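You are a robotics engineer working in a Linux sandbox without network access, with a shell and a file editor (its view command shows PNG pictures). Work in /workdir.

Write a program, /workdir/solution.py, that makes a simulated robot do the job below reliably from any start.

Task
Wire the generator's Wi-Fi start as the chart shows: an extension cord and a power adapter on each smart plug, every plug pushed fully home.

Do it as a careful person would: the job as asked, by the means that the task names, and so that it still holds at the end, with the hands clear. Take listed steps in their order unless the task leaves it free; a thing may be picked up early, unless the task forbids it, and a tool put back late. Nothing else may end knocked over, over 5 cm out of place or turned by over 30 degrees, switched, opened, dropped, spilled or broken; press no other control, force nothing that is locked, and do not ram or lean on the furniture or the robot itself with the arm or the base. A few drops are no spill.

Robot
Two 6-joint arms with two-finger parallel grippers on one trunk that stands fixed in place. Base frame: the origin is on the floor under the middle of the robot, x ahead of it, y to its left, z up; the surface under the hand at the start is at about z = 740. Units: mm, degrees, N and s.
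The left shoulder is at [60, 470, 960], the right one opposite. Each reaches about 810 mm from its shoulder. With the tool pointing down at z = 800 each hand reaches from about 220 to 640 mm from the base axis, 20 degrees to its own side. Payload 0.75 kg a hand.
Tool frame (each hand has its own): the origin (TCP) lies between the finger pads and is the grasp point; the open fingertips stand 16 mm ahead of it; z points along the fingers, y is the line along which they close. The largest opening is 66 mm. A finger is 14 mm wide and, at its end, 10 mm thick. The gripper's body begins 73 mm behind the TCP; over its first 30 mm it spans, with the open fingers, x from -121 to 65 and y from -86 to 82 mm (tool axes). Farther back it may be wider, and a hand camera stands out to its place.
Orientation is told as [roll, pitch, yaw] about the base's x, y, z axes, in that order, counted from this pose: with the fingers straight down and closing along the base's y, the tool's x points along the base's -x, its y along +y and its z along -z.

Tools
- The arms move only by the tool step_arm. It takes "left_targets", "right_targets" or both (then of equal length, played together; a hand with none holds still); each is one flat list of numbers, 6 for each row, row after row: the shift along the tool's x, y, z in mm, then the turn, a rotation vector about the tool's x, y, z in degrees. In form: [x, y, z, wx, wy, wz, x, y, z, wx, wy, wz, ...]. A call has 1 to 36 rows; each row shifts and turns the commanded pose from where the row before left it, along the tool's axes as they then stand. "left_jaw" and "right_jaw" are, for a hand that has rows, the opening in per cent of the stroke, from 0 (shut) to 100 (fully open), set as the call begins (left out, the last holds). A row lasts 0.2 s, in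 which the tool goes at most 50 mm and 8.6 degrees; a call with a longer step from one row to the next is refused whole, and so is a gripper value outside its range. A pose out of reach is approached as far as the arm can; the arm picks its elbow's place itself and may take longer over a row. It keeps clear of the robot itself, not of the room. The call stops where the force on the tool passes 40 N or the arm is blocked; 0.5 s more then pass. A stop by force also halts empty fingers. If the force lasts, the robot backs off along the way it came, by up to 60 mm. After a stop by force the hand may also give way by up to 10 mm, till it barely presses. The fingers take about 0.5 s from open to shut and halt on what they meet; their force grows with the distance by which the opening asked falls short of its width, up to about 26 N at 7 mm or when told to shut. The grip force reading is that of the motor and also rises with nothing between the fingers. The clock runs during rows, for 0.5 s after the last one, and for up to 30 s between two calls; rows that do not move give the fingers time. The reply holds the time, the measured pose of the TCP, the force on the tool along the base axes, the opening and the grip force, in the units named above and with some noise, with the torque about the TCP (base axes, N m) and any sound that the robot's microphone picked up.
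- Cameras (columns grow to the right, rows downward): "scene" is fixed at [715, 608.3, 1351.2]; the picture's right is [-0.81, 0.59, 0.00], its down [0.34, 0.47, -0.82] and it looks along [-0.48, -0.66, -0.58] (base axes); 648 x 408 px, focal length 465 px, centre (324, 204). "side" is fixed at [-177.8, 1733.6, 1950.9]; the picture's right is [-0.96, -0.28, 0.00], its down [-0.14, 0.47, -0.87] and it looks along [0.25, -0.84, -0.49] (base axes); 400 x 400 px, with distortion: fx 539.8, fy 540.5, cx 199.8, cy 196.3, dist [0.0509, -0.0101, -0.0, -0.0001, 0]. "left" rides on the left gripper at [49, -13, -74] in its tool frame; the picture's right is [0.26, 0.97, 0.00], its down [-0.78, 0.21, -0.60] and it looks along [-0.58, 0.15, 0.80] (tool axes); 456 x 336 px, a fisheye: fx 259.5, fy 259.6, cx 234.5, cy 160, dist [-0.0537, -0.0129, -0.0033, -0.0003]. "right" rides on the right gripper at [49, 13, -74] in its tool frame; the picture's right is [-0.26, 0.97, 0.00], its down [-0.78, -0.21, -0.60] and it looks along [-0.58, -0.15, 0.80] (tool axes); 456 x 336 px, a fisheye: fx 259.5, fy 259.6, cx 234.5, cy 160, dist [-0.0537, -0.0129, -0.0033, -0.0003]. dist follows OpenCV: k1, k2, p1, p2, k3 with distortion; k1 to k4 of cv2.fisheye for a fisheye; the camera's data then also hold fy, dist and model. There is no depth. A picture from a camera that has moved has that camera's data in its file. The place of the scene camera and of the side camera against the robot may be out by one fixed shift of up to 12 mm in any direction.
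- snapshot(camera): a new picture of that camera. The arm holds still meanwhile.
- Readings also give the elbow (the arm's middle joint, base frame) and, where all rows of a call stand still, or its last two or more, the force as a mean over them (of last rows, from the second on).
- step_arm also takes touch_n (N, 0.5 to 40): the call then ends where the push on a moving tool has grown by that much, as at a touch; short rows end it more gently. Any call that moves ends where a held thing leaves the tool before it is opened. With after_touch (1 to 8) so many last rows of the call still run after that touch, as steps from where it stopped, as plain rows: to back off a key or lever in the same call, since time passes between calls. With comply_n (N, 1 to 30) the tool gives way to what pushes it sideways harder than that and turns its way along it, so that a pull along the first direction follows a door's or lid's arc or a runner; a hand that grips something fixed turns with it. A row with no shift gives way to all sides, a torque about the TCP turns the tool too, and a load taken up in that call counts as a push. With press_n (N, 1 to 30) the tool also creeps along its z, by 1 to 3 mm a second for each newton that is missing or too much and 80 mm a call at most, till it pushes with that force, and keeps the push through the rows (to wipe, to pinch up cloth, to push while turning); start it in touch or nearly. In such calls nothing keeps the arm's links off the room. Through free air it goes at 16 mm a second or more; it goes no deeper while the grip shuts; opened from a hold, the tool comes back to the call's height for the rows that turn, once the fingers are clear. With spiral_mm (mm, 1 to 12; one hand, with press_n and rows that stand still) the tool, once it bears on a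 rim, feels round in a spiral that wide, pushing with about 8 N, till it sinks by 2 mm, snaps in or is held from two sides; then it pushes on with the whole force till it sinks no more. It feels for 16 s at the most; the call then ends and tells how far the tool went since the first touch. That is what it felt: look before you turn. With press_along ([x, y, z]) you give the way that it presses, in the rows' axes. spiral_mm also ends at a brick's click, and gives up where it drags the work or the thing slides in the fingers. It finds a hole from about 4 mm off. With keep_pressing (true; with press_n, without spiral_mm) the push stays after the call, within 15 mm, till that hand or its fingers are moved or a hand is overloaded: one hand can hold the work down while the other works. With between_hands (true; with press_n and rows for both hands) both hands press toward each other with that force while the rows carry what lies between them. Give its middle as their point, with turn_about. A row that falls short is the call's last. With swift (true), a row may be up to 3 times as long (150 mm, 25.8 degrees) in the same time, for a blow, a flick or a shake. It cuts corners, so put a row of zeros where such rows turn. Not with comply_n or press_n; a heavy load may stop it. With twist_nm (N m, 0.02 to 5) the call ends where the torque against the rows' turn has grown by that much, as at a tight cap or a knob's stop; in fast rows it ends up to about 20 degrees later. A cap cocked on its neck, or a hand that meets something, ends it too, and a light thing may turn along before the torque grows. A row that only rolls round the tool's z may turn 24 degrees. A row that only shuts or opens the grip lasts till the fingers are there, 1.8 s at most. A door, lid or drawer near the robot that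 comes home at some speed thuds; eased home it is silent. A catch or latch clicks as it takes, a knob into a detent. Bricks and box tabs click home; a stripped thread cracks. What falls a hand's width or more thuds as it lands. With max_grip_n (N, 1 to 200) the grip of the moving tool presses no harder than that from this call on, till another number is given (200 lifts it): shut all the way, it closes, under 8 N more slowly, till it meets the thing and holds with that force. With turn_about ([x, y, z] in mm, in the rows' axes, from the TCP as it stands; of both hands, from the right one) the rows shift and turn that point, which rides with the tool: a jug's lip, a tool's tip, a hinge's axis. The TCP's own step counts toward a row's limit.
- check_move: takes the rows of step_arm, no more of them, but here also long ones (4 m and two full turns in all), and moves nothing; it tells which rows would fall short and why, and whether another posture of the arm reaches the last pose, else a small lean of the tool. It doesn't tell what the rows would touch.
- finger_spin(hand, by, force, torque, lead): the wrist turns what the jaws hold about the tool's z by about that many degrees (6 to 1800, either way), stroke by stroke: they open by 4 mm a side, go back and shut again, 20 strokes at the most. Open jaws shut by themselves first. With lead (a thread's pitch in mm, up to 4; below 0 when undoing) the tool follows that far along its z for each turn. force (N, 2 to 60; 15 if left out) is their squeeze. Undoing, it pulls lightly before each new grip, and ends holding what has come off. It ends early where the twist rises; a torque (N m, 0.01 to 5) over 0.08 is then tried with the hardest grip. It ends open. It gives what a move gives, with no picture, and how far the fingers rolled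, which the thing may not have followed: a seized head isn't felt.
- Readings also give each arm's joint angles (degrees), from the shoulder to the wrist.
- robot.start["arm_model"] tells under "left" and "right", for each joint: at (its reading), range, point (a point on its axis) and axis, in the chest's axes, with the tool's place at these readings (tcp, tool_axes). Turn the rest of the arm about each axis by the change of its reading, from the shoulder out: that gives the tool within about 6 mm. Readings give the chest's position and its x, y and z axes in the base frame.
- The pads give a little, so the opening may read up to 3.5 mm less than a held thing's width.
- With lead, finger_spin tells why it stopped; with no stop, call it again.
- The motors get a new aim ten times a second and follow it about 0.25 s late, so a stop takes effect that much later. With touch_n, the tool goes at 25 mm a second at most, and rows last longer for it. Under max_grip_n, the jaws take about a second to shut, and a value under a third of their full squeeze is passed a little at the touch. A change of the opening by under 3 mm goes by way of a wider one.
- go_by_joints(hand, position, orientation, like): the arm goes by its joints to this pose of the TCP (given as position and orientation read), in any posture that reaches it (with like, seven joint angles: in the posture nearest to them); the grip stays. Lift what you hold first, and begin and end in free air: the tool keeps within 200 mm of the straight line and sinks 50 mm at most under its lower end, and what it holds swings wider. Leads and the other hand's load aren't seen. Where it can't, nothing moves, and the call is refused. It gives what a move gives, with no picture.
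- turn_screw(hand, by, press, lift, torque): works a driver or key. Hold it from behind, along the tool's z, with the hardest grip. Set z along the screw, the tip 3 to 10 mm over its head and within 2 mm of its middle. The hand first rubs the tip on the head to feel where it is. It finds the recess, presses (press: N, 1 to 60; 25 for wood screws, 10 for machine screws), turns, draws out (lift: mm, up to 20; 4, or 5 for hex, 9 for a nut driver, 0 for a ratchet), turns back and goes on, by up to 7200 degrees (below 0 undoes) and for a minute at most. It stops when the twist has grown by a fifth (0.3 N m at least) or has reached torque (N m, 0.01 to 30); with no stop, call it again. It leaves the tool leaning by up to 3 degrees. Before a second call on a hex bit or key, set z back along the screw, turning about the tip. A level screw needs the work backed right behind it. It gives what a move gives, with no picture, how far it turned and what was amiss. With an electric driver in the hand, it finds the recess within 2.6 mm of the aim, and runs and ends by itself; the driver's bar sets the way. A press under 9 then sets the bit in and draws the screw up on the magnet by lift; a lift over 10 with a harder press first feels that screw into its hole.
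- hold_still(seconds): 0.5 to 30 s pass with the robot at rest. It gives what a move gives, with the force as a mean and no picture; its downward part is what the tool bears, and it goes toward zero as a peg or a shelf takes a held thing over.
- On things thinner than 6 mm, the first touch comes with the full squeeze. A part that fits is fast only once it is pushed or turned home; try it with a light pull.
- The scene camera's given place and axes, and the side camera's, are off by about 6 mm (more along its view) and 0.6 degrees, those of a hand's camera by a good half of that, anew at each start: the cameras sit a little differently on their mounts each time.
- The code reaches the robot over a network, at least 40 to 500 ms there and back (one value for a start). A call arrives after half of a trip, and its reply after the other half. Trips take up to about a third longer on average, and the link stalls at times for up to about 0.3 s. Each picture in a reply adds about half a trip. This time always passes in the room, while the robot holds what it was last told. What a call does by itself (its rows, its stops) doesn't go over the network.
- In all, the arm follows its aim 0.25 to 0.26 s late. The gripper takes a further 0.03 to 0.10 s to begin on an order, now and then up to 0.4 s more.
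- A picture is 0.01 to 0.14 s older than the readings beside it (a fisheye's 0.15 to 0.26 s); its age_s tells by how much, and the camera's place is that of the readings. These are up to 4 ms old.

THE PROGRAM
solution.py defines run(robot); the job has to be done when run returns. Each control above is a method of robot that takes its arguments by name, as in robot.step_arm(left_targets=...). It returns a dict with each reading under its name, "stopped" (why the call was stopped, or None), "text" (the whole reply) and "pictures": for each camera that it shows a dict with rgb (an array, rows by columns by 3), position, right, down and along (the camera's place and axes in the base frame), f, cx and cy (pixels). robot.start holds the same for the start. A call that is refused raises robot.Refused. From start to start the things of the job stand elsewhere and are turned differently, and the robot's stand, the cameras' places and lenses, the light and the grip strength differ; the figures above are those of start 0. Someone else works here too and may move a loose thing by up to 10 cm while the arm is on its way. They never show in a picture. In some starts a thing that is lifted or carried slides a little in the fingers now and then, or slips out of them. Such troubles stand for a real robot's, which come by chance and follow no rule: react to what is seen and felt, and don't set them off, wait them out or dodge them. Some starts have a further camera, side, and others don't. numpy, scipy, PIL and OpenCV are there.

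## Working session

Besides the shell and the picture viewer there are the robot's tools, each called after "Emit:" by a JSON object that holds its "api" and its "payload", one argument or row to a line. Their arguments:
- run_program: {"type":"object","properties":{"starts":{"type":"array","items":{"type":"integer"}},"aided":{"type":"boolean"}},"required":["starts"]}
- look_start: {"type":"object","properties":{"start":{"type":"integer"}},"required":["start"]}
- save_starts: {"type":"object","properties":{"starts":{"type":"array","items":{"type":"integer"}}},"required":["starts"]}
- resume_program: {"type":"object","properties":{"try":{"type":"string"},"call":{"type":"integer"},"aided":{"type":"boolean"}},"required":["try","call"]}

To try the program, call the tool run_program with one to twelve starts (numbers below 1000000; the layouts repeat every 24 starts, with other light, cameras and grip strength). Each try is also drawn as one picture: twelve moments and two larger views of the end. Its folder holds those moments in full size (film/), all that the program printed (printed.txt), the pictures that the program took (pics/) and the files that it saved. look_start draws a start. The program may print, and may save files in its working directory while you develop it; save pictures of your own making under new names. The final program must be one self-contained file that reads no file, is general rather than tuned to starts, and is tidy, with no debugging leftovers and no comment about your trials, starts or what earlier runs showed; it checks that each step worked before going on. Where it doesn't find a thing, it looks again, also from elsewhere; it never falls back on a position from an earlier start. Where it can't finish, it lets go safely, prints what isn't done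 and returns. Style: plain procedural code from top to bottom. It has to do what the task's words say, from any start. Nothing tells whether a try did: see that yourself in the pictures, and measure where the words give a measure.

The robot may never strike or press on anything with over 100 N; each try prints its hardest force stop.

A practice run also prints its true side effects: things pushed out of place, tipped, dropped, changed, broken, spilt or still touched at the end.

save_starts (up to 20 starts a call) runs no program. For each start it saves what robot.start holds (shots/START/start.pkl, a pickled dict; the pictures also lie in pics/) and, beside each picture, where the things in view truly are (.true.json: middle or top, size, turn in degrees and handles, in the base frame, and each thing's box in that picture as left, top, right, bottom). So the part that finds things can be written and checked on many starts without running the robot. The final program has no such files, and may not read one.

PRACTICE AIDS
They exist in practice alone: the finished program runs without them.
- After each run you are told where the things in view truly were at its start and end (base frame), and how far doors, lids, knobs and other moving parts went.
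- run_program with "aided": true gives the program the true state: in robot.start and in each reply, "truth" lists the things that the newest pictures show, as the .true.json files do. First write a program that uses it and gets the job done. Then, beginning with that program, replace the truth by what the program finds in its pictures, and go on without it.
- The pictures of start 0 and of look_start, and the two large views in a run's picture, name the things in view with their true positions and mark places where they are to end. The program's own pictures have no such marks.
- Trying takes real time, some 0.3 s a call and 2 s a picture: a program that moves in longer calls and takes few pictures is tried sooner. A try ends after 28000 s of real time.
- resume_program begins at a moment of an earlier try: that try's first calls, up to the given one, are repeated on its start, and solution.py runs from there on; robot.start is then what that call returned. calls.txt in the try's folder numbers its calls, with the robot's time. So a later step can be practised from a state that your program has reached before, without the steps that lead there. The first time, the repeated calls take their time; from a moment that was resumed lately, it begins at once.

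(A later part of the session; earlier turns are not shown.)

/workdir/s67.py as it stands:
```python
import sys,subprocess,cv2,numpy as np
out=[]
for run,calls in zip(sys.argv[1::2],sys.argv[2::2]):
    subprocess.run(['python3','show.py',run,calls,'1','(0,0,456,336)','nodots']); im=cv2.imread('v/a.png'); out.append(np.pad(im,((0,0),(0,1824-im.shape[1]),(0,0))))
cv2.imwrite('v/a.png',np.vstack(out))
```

Emit:
{"api": "run_program", "payload": {
  "starts": [168,192,178,202,184,208,186,187,190]
}}

```text
start 168: the program ran to its end; ended at 1612 s after 822 calls; force stops 0; side effects: none; picture: runs/043_start168/film.png
truly, at the start (base frame, mm): short orange extension cord middle [344.0, 224.0, 749.0]; short orange cord socket middle [392.0, 80.0, 750.0], turned -149.0 degrees; short orange cord plug middle [452.0, 105.0, 751.0], turned -149.0 degrees; short green extension cord middle [305.0, 222.0, 748.0]; short green cord socket middle [265.0, 74.0, 750.0], turned 175.0 degrees; short green cord plug middle [314.0, 63.0, 753.0], turned 172.0 degrees; adapter lead middle [453.0, -323.0, 743.0]; power adapter middle [432.0, -165.0, 755.0], turned 17.0 degrees; barrel plug middle [493.0, -144.0, 746.0], turned 17.0 degrees; adapter lead middle [246.0, -427.0, 742.0]; power adapter middle [286.0, -256.0, 755.0], turned -24.0 degrees; barrel plug middle [345.0, -279.0, 746.0], turned -24.0 degrees; green taped smart plug middle [419.0, -11.0, 755.0], turned 168.0 degrees; red taped smart plug middle [520.0, -49.0, 755.0], turned -172.0 degrees; wiring chart middle [710.0, -22.0, 873.0], turned -95.0 degrees
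truly, at the end (base frame, mm): short orange extension cord middle [459.0, 253.0, 789.0]; short orange cord socket middle [448.0, 67.0, 756.0], turned -169.0 degrees; short orange cord plug middle [547.0, 231.0, 797.0], turned 91.0 degrees; short green extension cord middle [412.0, 240.0, 761.0]; short green cord socket middle [356.0, 134.0, 758.0], turned -144.0 degrees; short green cord plug middle [416.0, 65.0, 753.0], turned 169.0 degrees; adapter lead middle [465.0, -266.0, 763.0]; power adapter middle [463.0, -11.0, 755.0], turned 11.0 degrees; barrel plug middle [550.0, -289.0, 791.0], turned 76.0 degrees; adapter lead middle [481.0, -171.0, 766.0]; power adapter middle [398.0, 69.0, 776.0], turned 37.0 degrees; barrel plug middle [550.0, -351.0, 792.0], turned 60.0 degrees; red taped smart plug middle [450.0, 30.0, 755.0], turned -169.0 degrees; green taped smart plug middle [372.0, 100.0, 765.0], turned -143.0 degrees; wiring chart middle [710.0, -22.0, 873.0], turned -95.0 degrees
Trouble: the STOP barrel is not seen in the fingers.
Trouble: the arm fell short.
Trouble: the red smart plug is not where it was.
Trouble: the green plug is not where it was.
Trouble: the green plug is not where it was.
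Trouble: the green plug is not where it was.
Trouble: the green plug is nowhere to be seen.
Trouble: the green plug is not where it was.
Trouble: the green plug is not where it was.
olution.py", line 1020, in travel
    follow(hand, max(routes, key=lambda route: route[0])[1], pace, **options)
    ~~~~~~^^^^^^^^^^^^^^^^^^^^^^^^^^^^^^^^^^^^^^^^^^^^^^^^^^^^^^^^^^^^^^^^^^^
  File "solution.py", line 753, in follow
    drive({hand: [aim_for(hand, q, np.clip(change / .05, -1, 1)) for q, change in zip(waypoints, changes)]},
    ~~~~~^^^^^^^^^^^^^^^^^^^^^^^^^^^^^^^^^^^^^^^^^^^^^^^^^^^^^^^^^^^^^^^^^^^^^^^^^^^^^^^^^^^^^^^^^^^^^^^^^^^
          pace, **options)
          ^^^^^^^^^^^^^^^^
  File "solution.py", line 722, in drive
    reply = ROBOT['reply'] = listen(ROBOT['robot'].step_arm(**options))
                                    ~~~~~~~~~~~~~~~~~~~~~~~^^^^^^^^^^^
  File "solution.py", line 2085, in step_arm
    if DEV['call'] > 820: raise RuntimeError('development cutoff')
                          ^^^^^^^^^^^^^^^^^^^^^^^^^^^^^^^^^^^^^^^^
RuntimeError: development cutoff

start 192: the program ran to its end; ended at 1794 s after 822 calls; force stops 0; side effects: none; picture: runs/043_start192/film.png
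truly, at the start (base frame, mm): short orange extension cord middle [344.0, 224.0, 749.0]; short orange cord socket middle [392.0, 80.0, 750.0], turned -149.0 degrees; short orange cord plug middle [452.0, 105.0, 751.0], turned -149.0 degrees; short green extension cord middle [305.0, 222.0, 748.0]; short green cord socket middle [265.0, 74.0, 750.0], turned 175.0 degrees; short green cord plug middle [314.0, 63.0, 753.0], turned 172.0 degrees; adapter lead middle [453.0, -323.0, 743.0]; power adapter middle [432.0, -165.0, 755.0], turned 17.0 degrees; barrel plug middle [493.0, -144.0, 746.0], turned 17.0 degrees; adapter lead middle [246.0, -427.0, 742.0]; power adapter middle [286.0, -256.0, 755.0], turned -24.0 degrees; barrel plug middle [345.0, -279.0, 746.0], turned -24.0 degrees; green taped smart plug middle [419.0, -11.0, 755.0], turned 168.0 degrees; red taped smart plug middle [520.0, -49.0, 755.0], turned -172.0 degrees; wiring chart middle [710.0, -22.0, 873.0], turned -95.0 degrees
truly, at the end (base frame, mm): short orange extension cord middle [454.0, 274.0, 775.0]; short orange cord socket middle [339.0, 121.0, 756.0], turned 163.0 degrees; short orange cord plug middle [549.0, 231.0, 797.0], turned 91.0 degrees; short green extension cord middle [469.0, 217.0, 764.0]; short green cord socket middle [396.0, 41.0, 755.0], turned 162.0 degrees; short green cord plug middle [559.0, 101.0, 770.0], turned -172.0 degrees; adapter lead middle [464.0, -153.0, 789.0]; power adapter middle [316.0, 45.0, 755.0], turned -17.0 degrees; barrel plug middle [550.0, -289.0, 791.0], turned 73.0 degrees; adapter lead middle [397.0, -264.0, 758.0]; power adapter middle [371.0, -34.0, 756.0], turned -18.0 degrees; barrel plug middle [550.0, -351.0, 791.0], turned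 60.0 degrees; red taped smart plug middle [324.0, 87.0, 755.0], turned 163.0 degrees; green taped smart plug middle [380.0, 8.0, 755.0], turned 162.0 degrees; wiring chart middle [710.0, -22.0, 873.0], turned -95.0 degrees
Trouble: the green plug is nowhere to be seen.
Trouble: the green plug is nowhere to be seen.
Trouble: the green plug is out of reach.
Trouble: the green plug is nowhere to be seen.
Trouble: the green plug is nowhere to be seen.
Trouble: the green plug is out of reach.
Trouble: the green plug is nowhere to be seen.
Trouble: the green plug is nowhere to be seen.
, line 1501, in take
    run_up(hand, hovering(goal(), height), downward(goal()), attempt)
    ~~~~~~^^^^^^^^^^^^^^^^^^^^^^^^^^^^^^^^^^^^^^^^^^^^^^^^^^^^^^^^^^^
  File "solution.py", line 2166, in run_up
    _run_up(hand, T, *d); note('run_up miss', offset(inverse(T) @ tool_now(hand)))
    ~~~~~~~^^^^^^^^^^^^^
  File "solution.py", line 778, in run_up
    drive({hand: [aim_for(hand, q - back, -way)] * 2 + approach}, pace=12)
    ~~~~~^^^^^^^^^^^^^^^^^^^^^^^^^^^^^^^^^^^^^^^^^^^^^^^^^^^^^^^^^^^^^^^^^
  File "solution.py", line 722, in drive
    reply = ROBOT['reply'] = listen(ROBOT['robot'].step_arm(**options))
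                                    ~~~~~~~~~~~~~~~~~~~~~~~^^^^^^^^^^^
  File "solution.py", line 2085, in step_arm
    if DEV['call'] > 820: raise RuntimeError('development cutoff')
                          ^^^^^^^^^^^^^^^^^^^^^^^^^^^^^^^^^^^^^^^^
RuntimeError: development cutoff

start 178: the program ran to its end; ended at 2005 s after 821 calls; force stops 0; side effects: none; picture: runs/043_start178/film.png
truly, at the start (base frame, mm): short orange extension cord middle [434.0, 332.0, 746.0]; short orange cord socket middle [456.0, 178.0, 750.0], turned -161.0 degrees; short orange cord plug middle [517.0, 197.0, 750.0], turned -161.0 degrees; short green extension cord middle [399.0, 365.0, 768.0]; short green cord socket middle [316.0, 238.0, 754.0], turned 63.0 degrees; short green cord plug middle [374.0, 211.0, 756.0], turned 80.0 degrees; adapter lead middle [502.0, -319.0, 743.0]; power adapter middle [488.0, -164.0, 755.0], turned 19.0 degrees; barrel plug middle [548.0, -141.0, 746.0], turned 19.0 degrees; adapter lead middle [396.0, -408.0, 743.0]; power adapter middle [338.0, -242.0, 755.0], turned 9.0 degrees; barrel plug middle [401.0, -230.0, 746.0], turned 9.0 degrees; green taped smart plug middle [437.0, -22.0, 755.0], turned 176.0 degrees; red taped smart plug middle [541.0, -1.0, 755.0], turned -174.0 degrees
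truly, at the end (base frame, mm): short orange extension cord middle [343.0, -65.0, 750.0]; short orange cord socket middle [416.0, -252.0, 772.0], turned -178.0 degrees; short orange cord plug middle [470.0, 88.0, 750.0], turned -58.0 degrees; short green extension cord middle [326.0, -101.0, 752.0]; short green cord socket middle [430.0, -210.0, 756.0], turned -137.0 degrees; short green cord plug middle [450.0, -193.0, 751.0], turned -119.0 degrees; adapter lead middle [456.0, -378.0, 778.0]; power adapter middle [421.0, -331.0, 765.0], turned 2.0 degrees; barrel plug middle [600.0, -239.0, 792.0], turned 75.0 degrees; adapter lead middle [497.0, -375.0, 760.0]; power adapter middle [484.0, -267.0, 755.0], turned 43.0 degrees; barrel plug middle [600.0, -301.0, 792.0], turned 76.0 degrees; red taped smart plug middle [414.0, -289.0, 767.0], turned -178.0 degrees; green taped smart plug middle [452.0, -240.0, 755.0], turned -137.0 degrees
Trouble: the red smart plug is not where it was.
Trouble: the green plug is nowhere to be seen.
Trouble: the green plug is nowhere to be seen.
Trouble: the green plug is nowhere to be seen.
Trouble: the green plug is nowhere to be seen.
Trouble: the green plug is nowhere to be seen.
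Trouble: the green plug is nowhere to be seen.
olution.py", line 1020, in travel
    follow(hand, max(routes, key=lambda route: route[0])[1], pace, **options)
    ~~~~~~^^^^^^^^^^^^^^^^^^^^^^^^^^^^^^^^^^^^^^^^^^^^^^^^^^^^^^^^^^^^^^^^^^^
  File "solution.py", line 753, in follow
    drive({hand: [aim_for(hand, q, np.clip(change / .05, -1, 1)) for q, change in zip(waypoints, changes)]},
    ~~~~~^^^^^^^^^^^^^^^^^^^^^^^^^^^^^^^^^^^^^^^^^^^^^^^^^^^^^^^^^^^^^^^^^^^^^^^^^^^^^^^^^^^^^^^^^^^^^^^^^^^
          pace, **options)
          ^^^^^^^^^^^^^^^^
  File "solution.py", line 722, in drive
    reply = ROBOT['reply'] = listen(ROBOT['robot'].step_arm(**options))
                                    ~~~~~~~~~~~~~~~~~~~~~~~^^^^^^^^^^^
  File "solution.py", line 2085, in step_arm
    if DEV['call'] > 820: raise RuntimeError('development cutoff')
                          ^^^^^^^^^^^^^^^^^^^^^^^^^^^^^^^^^^^^^^^^
RuntimeError: development cutoff

start 202: the program ran to its end; ended at 1424 s after 659 calls; force stops 0; side effects: none; picture: runs/043_start202/film.png
truly, at the start (base frame, mm): short orange extension cord middle [434.0, 332.0, 746.0]; short orange cord socket middle [456.0, 178.0, 750.0], turned -161.0 degrees; short orange cord plug middle [517.0, 196.0, 750.0], turned -161.0 degrees; short green extension cord middle [399.0, 365.0, 768.0]; short green cord socket middle [316.0, 238.0, 754.0], turned 63.0 degrees; short green cord plug middle [374.0, 211.0, 756.0], turned 80.0 degrees; adapter lead middle [502.0, -319.0, 743.0]; power adapter middle [488.0, -165.0, 755.0], turned 19.0 degrees; barrel plug middle [548.0, -141.0, 746.0], turned 19.0 degrees; adapter lead middle [396.0, -408.0, 743.0]; power adapter middle [338.0, -242.0,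 755.0], turned 9.0 degrees; barrel plug middle [401.0, -230.0, 746.0], turned 9.0 degrees; green taped smart plug middle [437.0, -22.0, 755.0], turned 176.0 degrees; red taped smart plug middle [541.0, -1.0, 755.0], turned -174.0 degrees; wiring chart middle [731.0, 24.0, 873.0], turned -102.0 degrees
truly, at the end (base frame, mm): short orange extension cord middle [511.0, 233.0, 784.0]; short orange cord socket middle [540.0, 21.0, 754.0], turned -169.0 degrees; short orange cord plug middle [597.0, 281.0, 797.0], turned 91.0 degrees; short green extension cord middle [565.0, 291.0, 809.0]; short green cord socket middle [501.0, 129.0, 758.0], turned 166.0 degrees; short green cord plug middle [598.0, 219.0, 797.0], turned 92.0 degrees; adapter lead middle [498.0, -234.0, 759.0]; power adapter middle [555.0, -57.0, 755.0], turned 11.0 degrees; barrel plug middle [600.0, -239.0, 792.0], turned 75.0 degrees; adapter lead middle [475.0, -218.0, 757.0]; power adapter middle [482.0, 52.0, 755.0], turned -14.0 degrees; barrel plug middle [600.0, -301.0, 792.0], turned 76.0 degrees; green taped smart plug middle [487.0, 94.0, 756.0], turned 166.0 degrees; red taped smart plug middle [542.0, -17.0, 755.0], turned -169.0 degrees
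Trouble: the green plug is nowhere to be seen.
Everything is plugged in.

start 184: the program ran to its end; ended at 1466 s after 636 calls; force stops 1, the hardest at 40 N; side effects: none; picture: runs/043_start184/film.png
truly, at the start (base frame, mm): short orange extension cord middle [389.0, 165.0, 745.0]; short orange cord socket middle [310.0, 37.0, 750.0], turned 163.0 degrees; short orange cord plug middle [362.0, 5.0, 750.0], turned 160.0 degrees; short green extension cord middle [342.0, 300.0, 746.0]; short green cord socket middle [314.0, 146.0, 750.0], turned -177.0 degrees; short green cord plug middle [413.0, 151.0, 757.0], turned -166.0 degrees; adapter lead middle [491.0, -386.0, 743.0]; power adapter middle [448.0, -231.0, 755.0], turned 23.0 degrees; barrel plug middle [506.0, -204.0, 746.0], turned 23.0 degrees; adapter lead middle [379.0, -255.0, 743.0]; power adapter middle [335.0, -85.0, 755.0], turned 4.0 degrees; barrel plug middle [399.0, -78.0, 746.0], turned 4.0 degrees; green taped smart plug middle [460.0, -50.0, 755.0], turned -159.0 degrees; red taped smart plug middle [586.0, 1.0, 755.0], turned -156.0 degrees
truly, at the end (base frame, mm): short orange extension cord middle [511.0, 300.0, 813.0]; short orange cord socket middle [470.0, 108.0, 755.0], turned 171.0 degrees; short orange cord plug middle [598.0, 281.0, 797.0], turned 91.0 degrees; short green extension cord middle [495.0, 316.0, 823.0]; short green cord socket middle [372.0, 191.0, 756.0], turned 153.0 degrees; short green cord plug middle [597.0, 220.0, 797.0], turned 90.0 degrees; adapter lead middle [531.0, -202.0, 767.0]; power adapter middle [458.0, 29.0, 756.0], turned -9.0 degrees; barrel plug middle [600.0, -239.0, 792.0], turned 75.0 degrees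; adapter lead middle [499.0, -53.0, 768.0]; power adapter middle [336.0, 121.0, 756.0], turned -27.0 degrees; barrel plug middle [600.0, -300.0, 793.0], turned 74.0 degrees; green taped smart plug middle [351.0, 160.0, 756.0], turned 153.0 degrees; red taped smart plug middle [459.0, 72.0, 755.0], turned 171.0 degrees
Trouble: stopped in row 1 (left hand): the force on the tool passed its limit at 40 N (the readings are from after the stop); the commanded pose is now the measured one.
Everything is plugged in.

start 208: the program ran to its end; ended at 1712 s after 821 calls; force stops 1, the hardest at 40 N; side effects: none; picture: runs/043_start208/film.png
truly, at the start (base frame, mm): short orange extension cord middle [389.0, 165.0, 745.0]; short orange cord socket middle [310.0, 37.0, 750.0], turned 163.0 degrees; short orange cord plug middle [362.0, 5.0, 750.0], turned 160.0 degrees; short green extension cord middle [342.0, 300.0, 746.0]; short green cord socket middle [314.0, 146.0, 750.0], turned -177.0 degrees; short green cord plug middle [413.0, 151.0, 757.0], turned -166.0 degrees; adapter lead middle [491.0, -386.0, 743.0]; power adapter middle [448.0, -231.0, 755.0], turned 23.0 degrees; barrel plug middle [506.0, -204.0, 746.0], turned 23.0 degrees; adapter lead middle [379.0, -255.0, 743.0]; power adapter middle [335.0, -85.0, 755.0], turned 4.0 degrees; barrel plug middle [399.0, -78.0, 746.0], turned 4.0 degrees; green taped smart plug middle [460.0, -50.0, 755.0], turned -159.0 degrees; red taped smart plug middle [586.0, 1.0, 755.0], turned -156.0 degrees
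truly, at the end (base frame, mm): short orange extension cord middle [484.0, 227.0, 776.0]; short orange cord socket middle [383.0, 14.0, 755.0], turned 158.0 degrees; short orange cord plug middle [598.0, 280.0, 797.0], turned 89.0 degrees; short green extension cord middle [502.0, 209.0, 745.0]; short green cord socket middle [451.0, 69.0, 754.0], turned 164.0 degrees; short green cord plug middle [483.0, 51.0, 750.0], turned 164.0 degrees; adapter lead middle [458.0, -255.0, 765.0]; power adapter middle [353.0, -61.0, 755.0], turned -21.0 degrees; barrel plug middle [600.0, -239.0, 791.0], turned 76.0 degrees; adapter lead middle [455.0, -186.0, 766.0]; power adapter middle [429.0, -7.0, 755.0], turned -16.0 degrees; barrel plug middle [600.0, -300.0, 792.0], turned 123.0 degrees; green taped smart plug middle [436.0, 35.0, 755.0], turned 164.0 degrees; red taped smart plug middle [365.0, -18.0, 755.0], turned 158.0 degrees; wiring chart middle [784.0, 32.0, 873.0], turned -100.0 degrees
Trouble: the STOP adapter is not seen in the fingers.
Trouble: stopped in row 2 (left hand): the arm was blocked (arm near the other arm); the commanded pose is now the measured one.
Trouble: stopped in row 3 (left hand): the arm was blocked (arm near the other arm); the commanded pose is now the measured one.
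Trouble: stopped in row 3 (left hand): the arm was blocked (arm near the other arm); the commanded pose is now the measured one.
Trouble: stopped in row 3 (left hand): the arm was blocked (arm near the other arm); the commanded pose is now the measured one.
Trouble: stopped in row 1 (left hand): the force on the tool passed its limit at 40 N (the readings are from after the stop); the commanded pose is now the measured one.
Trouble: the red smart plug is not where it was.
Trouble: the green plug is out of reach.
Trouble: the green plug is out of reach.
Trouble: the green plug is out of reach.
Trouble: the START barrel has come out of the relay.
Trouble: the green plug is out of reach.
Trouble: the green plug is out of reach.
Trouble: the green plug is out of reach.
Trouble: the green plug is out of reach.
Trouble: the green plug is out of reach.
Trouble: the green plug is out of reach.
Trouble: the green plug is out of reach.
Trouble: the green plug is out of reach.
Trouble: the green plug is out of reach.
olution.py", line 1020, in travel
    follow(hand, max(routes, key=lambda route: route[0])[1], pace, **options)
    ~~~~~~^^^^^^^^^^^^^^^^^^^^^^^^^^^^^^^^^^^^^^^^^^^^^^^^^^^^^^^^^^^^^^^^^^^
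  File "solution.py", line 753, in follow
    drive({hand: [aim_for(hand, q, np.clip(change / .05, -1, 1)) for q, change in zip(waypoints, changes)]},
    ~~~~~^^^^^^^^^^^^^^^^^^^^^^^^^^^^^^^^^^^^^^^^^^^^^^^^^^^^^^^^^^^^^^^^^^^^^^^^^^^^^^^^^^^^^^^^^^^^^^^^^^^
          pace, **options)
          ^^^^^^^^^^^^^^^^
  File "solution.py", line 722, in drive
    reply = ROBOT['reply'] = listen(ROBOT['robot'].step_arm(**options))
                                    ~~~~~~~~~~~~~~~~~~~~~~~^^^^^^^^^^^
  File "solution.py", line 2085, in step_arm
    if DEV['call'] > 820: raise RuntimeError('development cutoff')
                          ^^^^^^^^^^^^^^^^^^^^^^^^^^^^^^^^^^^^^^^^
RuntimeError: development cutoff

start 186: the program ran to its end; ended at 878 s after 419 calls; force stops 0; side effects: none; picture: runs/043_start186/film.png
truly, at the start (base frame, mm): short orange extension cord middle [431.0, 206.0, 744.0]; short orange cord socket middle [442.0, 49.0, 750.0], turned -145.0 degrees; short orange cord plug middle [496.0, 77.0, 750.0], turned -145.0 degrees; short green extension cord middle [356.0, 281.0, 745.0]; short green cord socket middle [310.0, 135.0, 750.0], turned 174.0 degrees; short green cord plug middle [369.0, 121.0, 750.0], turned 174.0 degrees; adapter lead middle [449.0, -323.0, 743.0]; power adapter middle [458.0, -148.0, 755.0], turned -13.0 degrees; barrel plug middle [520.0, -160.0, 746.0], turned -13.0 degrees; adapter lead middle [311.0, -333.0, 743.0]; power adapter middle [320.0, -158.0, 755.0], turned -14.0 degrees; barrel plug middle [383.0, -170.0, 746.0], turned -14.0 degrees; green taped smart plug middle [435.0, -51.0, 755.0], turned 167.0 degrees; red taped smart plug middle [552.0, -55.0, 755.0], turned -167.0 degrees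; wiring chart middle [755.0, -37.0, 873.0], turned -107.0 degrees
truly, at the end (base frame, mm): short orange extension cord middle [613.0, 296.0, 808.0]; short orange cord socket middle [506.0, 162.0, 757.0], turned 169.0 degrees; short orange cord plug middle [598.0, 231.0, 796.0], turned 91.0 degrees; short green extension cord middle [517.0, 254.0, 824.0]; short green cord socket middle [400.0, 120.0, 756.0], turned 147.0 degrees; short green cord plug middle [598.0, 170.0, 796.0], turned 90.0 degrees; adapter lead middle [526.0, -211.0, 764.0]; power adapter middle [491.0, 84.0, 755.0], turned -11.0 degrees; barrel plug middle [600.0, -289.0, 792.0], turned 75.0 degrees; adapter lead middle [445.0, -226.0, 757.0]; power adapter middle [357.0, 53.0, 755.0], turned -33.0 degrees; barrel plug middle [600.0, -351.0, 791.0], turned 134.0 degrees; green taped smart plug middle [375.0, 92.0, 756.0], turned 147.0 degrees; red taped smart plug middle [494.0, 126.0, 756.0], turned 169.0 degrees
Everything is plugged in.

start 187: the program ran to its end; ended at 929 s after 472 calls; force stops 0; side effects: none; picture: runs/043_start187/film.png
truly, at the start (base frame, mm): short orange extension cord middle [458.0, 298.0, 745.0]; short orange cord socket middle [440.0, 146.0, 750.0], turned -175.0 degrees; short orange cord plug middle [501.0, 143.0, 750.0], turned -175.0 degrees; short green extension cord middle [363.0, 250.0, 745.0]; short green cord socket middle [309.0, 107.0, 750.0], turned 171.0 degrees; short green cord plug middle [367.0, 89.0, 750.0], turned 171.0 degrees; adapter lead middle [504.0, -280.0, 743.0]; power adapter middle [496.0, -119.0, 755.0], turned 10.0 degrees; barrel plug middle [558.0, -105.0, 746.0], turned 10.0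 degrees; adapter lead middle [384.0, -392.0, 743.0]; power adapter middle [362.0, -218.0, 755.0], turned -3.0 degrees; barrel plug middle [426.0, -219.0, 746.0], turned -3.0 degrees; green taped smart plug middle [427.0, -1.0, 755.0], turned 153.0 degrees; red taped smart plug middle [548.0, -13.0, 755.0], turned 152.0 degrees; wiring chart middle [795.0, -39.0, 873.0], turned -83.0 degrees
truly, at the end (base frame, mm): short orange extension cord middle [529.0, 334.0, 805.0]; short orange cord socket middle [484.0, 157.0, 755.0], turned 172.0 degrees; short orange cord plug middle [598.0, 281.0, 796.0], turned 91.0 degrees; short green extension cord middle [508.0, 292.0, 821.0]; short green cord socket middle [397.0, 146.0, 756.0], turned 150.0 degrees; short green cord plug middle [598.0, 219.0, 797.0], turned 91.0 degrees; adapter lead middle [471.0, -181.0, 759.0]; power adapter middle [472.0, 79.0, 755.0], turned -8.0 degrees; barrel plug middle [600.0, -239.0, 792.0], turned 74.0 degrees; adapter lead middle [436.0, -197.0, 758.0]; power adapter middle [358.0, 78.0, 755.0], turned -30.0 degrees; barrel plug middle [600.0, -301.0, 793.0], turned 149.0 degrees; green taped smart plug middle [375.0, 117.0, 756.0], turned 150.0 degrees; red taped smart plug middle [473.0, 121.0, 755.0], turned 172.0 degrees
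Everything is plugged in.

start 190: the program ran to its end; ended at 787 s after 425 calls; force stops 0; side effects: none; picture: runs/043_start190/film.png
truly, at the start (base frame, mm): short orange extension cord middle [469.0, 236.0, 745.0]; short orange cord socket middle [454.0, 85.0, 750.0], turned -173.0 degrees; short orange cord plug middle [506.0, 81.0, 750.0], turned -179.0 degrees; short green extension cord middle [367.0, 270.0, 744.0]; short green cord socket middle [315.0, 129.0, 750.0], turned 172.0 degrees; short green cord plug middle [367.0, 107.0, 750.0], turned 171.0 degrees; adapter lead middle [490.0, -294.0, 743.0]; power adapter middle [464.0, -126.0, 755.0], turned 7.0 degrees; barrel plug middle [528.0, -116.0, 746.0], turned 7.0 degrees; adapter lead middle [377.0, -306.0, 743.0]; power adapter middle [323.0, -139.0, 755.0], turned 7.0 degrees; barrel plug middle [386.0, -128.0, 746.0], turned 7.0 degrees; green taped smart plug middle [394.0, -6.0, 755.0], turned 173.0 degrees; red taped smart plug middle [526.0, 2.0, 755.0], turned 179.0 degrees; wiring chart middle [738.0, -39.0, 873.0], turned -90.0 degrees
truly, at the end (base frame, mm): short orange extension cord middle [529.0, 326.0, 802.0]; short orange cord socket middle [508.0, 144.0, 756.0], turned 178.0 degrees; short orange cord plug middle [597.0, 281.0, 797.0], turned 91.0 degrees; short green extension cord middle [519.0, 293.0, 820.0]; short green cord socket middle [424.0, 143.0, 755.0], turned 155.0 degrees; short green cord plug middle [598.0, 219.0, 796.0], turned 91.0 degrees; adapter lead middle [518.0, -202.0, 768.0]; power adapter middle [505.0, 65.0, 755.0], turned -2.0 degrees; barrel plug middle [600.0, -239.0, 791.0], turned 75.0 degrees; adapter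 lead middle [441.0, -204.0, 757.0]; power adapter middle [390.0, 71.0, 755.0], turned -25.0 degrees; barrel plug middle [600.0, -301.0, 792.0], turned 76.0 degrees; green taped smart plug middle [404.0, 112.0, 756.0], turned 155.0 degrees; red taped smart plug middle [502.0, 107.0, 755.0], turned 178.0 degrees
Everything is plugged in.
```

```bash
cd /workdir; for r in 168 192; do echo == $r; grep -E "join |put_down|TROUBLE|plug_into_box|take (left|right)|unbury|meet \[| tow |make_way|make_room|bring_closer|uncover" runs/043_start$r/trace.txt | cut -c1-100 | sed 's/  */ /g' | sed -n '/join green socket/,$p' | head -62; done
```

```text
== 168
 213 418 join green socket 0 green smart plug [0. 0. 0.]/180
 215 420 tow green socket 0
 215 420 take left green socket G((-14, 0) f0 s-12 t24) False
 224 437 put_down left [253. 131. 750.]/-140
 233 456 take right green smart plug G((-18.5, 5.1) f0 s0 t35) True
 244 473 take left green socket G((-14, 0) f0 s0 t35) True
 252 486 meet [294. 143. 819.]/-103 [272. 66. 812.]/79
 284 547 put_down right [287. 58. 756.]/92
 289 559 join red smart plug 180 STOP adapter [-37. 0. 0.]/0
 292 569 tow red smart plug 0
 295 579 take right red smart plug G((-18.5, 22) f90 s0 t-24) False
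 302 595 put_down right [421. -61. 756.]/97
 314 633 tow STOP adapter 0
 314 633 take right STOP adapter G((-18, 0) f0 s0 t0) False
 323 650 put_down right [ 429. -152. 755.]/92
 329 659 take right STOP adapter G((-18, 0) f0 s0 t35) True
 341 684 take left red smart plug G((-18.5, 5.1) f180 s0 t32) True
 356 719 meet [ 384. -108. 792.]/-78 [ 406. -191. 793.]/102
 382 760 put_down left [372. -90. 756.]/87
 386 769 join orange socket 0 red smart plug [0. 0. 0.]/180
 388 772 tow orange socket 0
 388 772 take left orange socket G((-14, 0) f180 s0 t12) False
 395 788 put_down left [387. 55. 750.]/-97
 404 810 tow orange socket 0
 404 810 make_way orange socket 0
 407 819 take right orange plug G((13, 0) f0 s0 t-35) False
 410 827 TROUBLE the arm fell short
 414 839 join orange socket 0 red smart plug [0. 0. 0.]/180
 416 842 tow orange socket 0
 416 842 take left orange socket G((-6, 3) f0 s0 t0) False
 425 859 put_down left [410. 6. 750.]/-82
 434 876 take right red smart plug G((-18.5, 5.1) f0 s0 t35) True
 438 882 TROUBLE the red smart plug is not where it was
 442 890 join orange socket 0 red smart plug [0. 0. 0.]/180
 447 901 take right red smart plug G((-18.5, 5.1) f0 s0 t35) True
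 462 925 take left orange socket G((-14, 0) f0 s0 t35) True
 471 938 meet [416. -10. 798.]/-78 [428. -90. 793.]/103
 496 979 put_down right [395. -52. 756.]/116
 501 990 plug_into_box orange plug outlet STOP
 502 993 uncover left orange plug
 506 1002 take left orange plug G((-14, 0) f0 s0 t35) True
 551 1086 plug_into_box green plug outlet START
 551 1086 uncover left green plug
 558 1102 take right red smart plug G((-18.5, 5.1) f0 s0 t0) False
 567 1119 put_down right [456. -19. 756.]/93
 574 1132 tow green plug 0
 576 1136 take left green smart plug G((-18.5, 5.1) f0 s0 t-12) False
 593 1172 put_down left [287. -32. 756.]/74
 600 1192 tow green plug 0
 602 1195 take left green smart plug G((-18.5, 5.1) f0 s0 t0) False
 611 1216 put_down left [315. 17. 756.]/91
 618 1236 make_way green plug 0
 618 1236 tow green plug 8
 620 1239 take left green smart plug G((-18.5, 5.1) f0 s0 t0) False
 627 1256 put_down left [306. 77. 756.]/120
 639 1283 take left green plug G((-14, 0) f0 s0 t39) True
 643 1291 TROUBLE the green plug is not where it was
 647 1300 plug_into_box green plug outlet START
 647 1300 uncover left green plug
 661 1321 take left green plug G((-14, 0) f0 s0 t43) True
 665 1331 TROUBLE the green plug is not where it was
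 669 1340 plug_into_box green plug outlet START
== 192
 163 328 join green socket 0 green smart plug [0. 0. 0.]/180
 165 330 tow green socket 0
 165 330 take left green socket G((-14, 0) f0 s-12 t24) False
 174 347 put_down left [254. 131. 750.]/-140
 183 367 take right green smart plug G((-18.5, 5.1) f0 s0 t35) True
 196 392 take left green socket G((-14, 0) f0 s0 t35) True
 204 406 meet [293. 117. 817.]/-101 [272. 40. 812.]/79
 240 475 put_down right [284. -26. 756.]/92
 244 486 join red smart plug 180 STOP adapter [-37. 0. 0.]/0
 247 494 tow red smart plug 0
 250 505 take right red smart plug G((-18.5, 22) f90 s0 t-24) False
 259 524 put_down right [467. -30. 756.]/156
 269 552 take right STOP adapter G((-18, 0) f0 s0 t29) True
 282 575 take left red smart plug G((-18.5, 5.1) f180 s0 t35) True
 295 605 meet [490. -40. 814.]/-66 [ 528. -114. 814.]/114
 320 660 put_down left [408. -60. 756.]/115
 324 670 join orange socket 0 red smart plug [0. 0. 0.]/180
 326 672 tow orange socket 0
 326 672 take left orange socket G((-14, 0) f180 s0 t0) False
 333 690 put_down left [420. -15. 750.]/-83
 339 706 tow orange socket 0
 339 706 make_way orange socket 0
 342 715 take right green plug G((-14, 0) f0 s0 t-12) False
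 351 736 put_down right [374. -19. 750.]/-44
 358 758 tow orange socket 0
 358 758 tow orange socket 8
 358 758 make_way orange socket 0
 358 758 make_way orange socket 8
 361 781 take right green plug G((-14, 0) f0 s0 t-12) False
 368 798 put_down right [489. -56. 750.]/-95
 376 820 tow orange socket 0
 376 820 take left orange socket G((-40, 0) f180 s0 t-50) False
 383 840 put_down left [366. -28. 750.]/-81
 392 865 take right red smart plug G((-18.5, 5.1) f0 s0 t35) True
 407 890 take left orange socket G((-14, 0) f0 s0 t35) True
 415 903 meet [363. -67. 797.]/-78 [ 374. -148. 792.]/103
 438 946 put_down right [383. -69. 756.]/117
 442 954 plug_into_box orange plug outlet STOP
 443 957 uncover left orange plug
 445 961 tow orange plug 0
 445 961 make_way orange plug 0
 445 961 tow orange plug 8
 447 984 take left red smart plug G((-18.5, 5.1) f0 s0 t-35) False
 456 1005 put_down left [278. 68. 756.]/72
 463 1026 tow orange plug 0
 465 1031 take left red smart plug G((-18.5, 5.1) f0 s0 t-35) False
 474 1053 put_down left [297. 105. 756.]/72
 481 1073 take left orange plug G((-40, 0) f180 s12 t-35) False
 488 1091 put_down left [431. -79. 750.]/-66
 494 1107 take left orange plug G((-14, 0) f0 s0 t32) True
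 531 1178 plug_into_box green plug outlet START
 531 1178 uncover left green plug
 579 1284 TROUBLE the green plug is nowhere to be seen
 626 1382 TROUBLE the green plug is nowhere to be seen
 626 1382 unbury green plug
 626 1382 TROUBLE the green plug is out of reach
 627 1384 plug_into_box green plug outlet START
 627 1384 uncover left green plug
 675 1484 TROUBLE the green plug is nowhere to be seen
 722 1582 TROUBLE the green plug is nowhere to be seen
 722 1582 unbury green plug
 722 1582 TROUBLE the green plug is out of reach
```

```bash
cd /workdir && python3 lk.py 043_start168 210 700; python3 lk.py 043_start192 160 560; cat lk.py
```

```text
[215, 230, 233, 244, 282, 292, 295, 310, 314, 329, 341, 388, 402, 404, 407, 416, 431, 434, 444, 447, 462, 504, 506, 553, 555, 558, 574, 576, 600, 602, 618, 620, 635, 637, 639, 649, 651, 653, 655, 657, 659, 661, 671, 673, 675, 677, 679, 681, 683, 685, 687, 689, 691, 693, 695]
[165, 180, 183, 196, 238, 247, 250, 266, 269, 282, 326, 339, 342, 358, 361, 376, 389, 392, 407, 445, 447, 463, 465, 481, 494, 533, 535, 537, 539, 541, 543, 545, 547, 549, 551, 553, 555, 558]
import sys,pickle,glob
L=pickle.load(open(glob.glob('/workdir/runs/'+sys.argv[1])[0]+'/log.pkl','rb'))['log']
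print([l['call'] for l in L if l['tag']=='look_at' and int(sys.argv[2])<=l['call']<=int(sys.argv[3]) and (len(sys.argv)<5 or l['hand'][0]==sys.argv[4])])
```

```bash
cd /workdir && python3 s67.py 043_start168 '[215,230,282,388]' 043_start168 '[402,431,504,555]' 043_start168 '[574,600,618,637]' 043_start168 '[639,661,671,673]'
```

```text
(no output)
```

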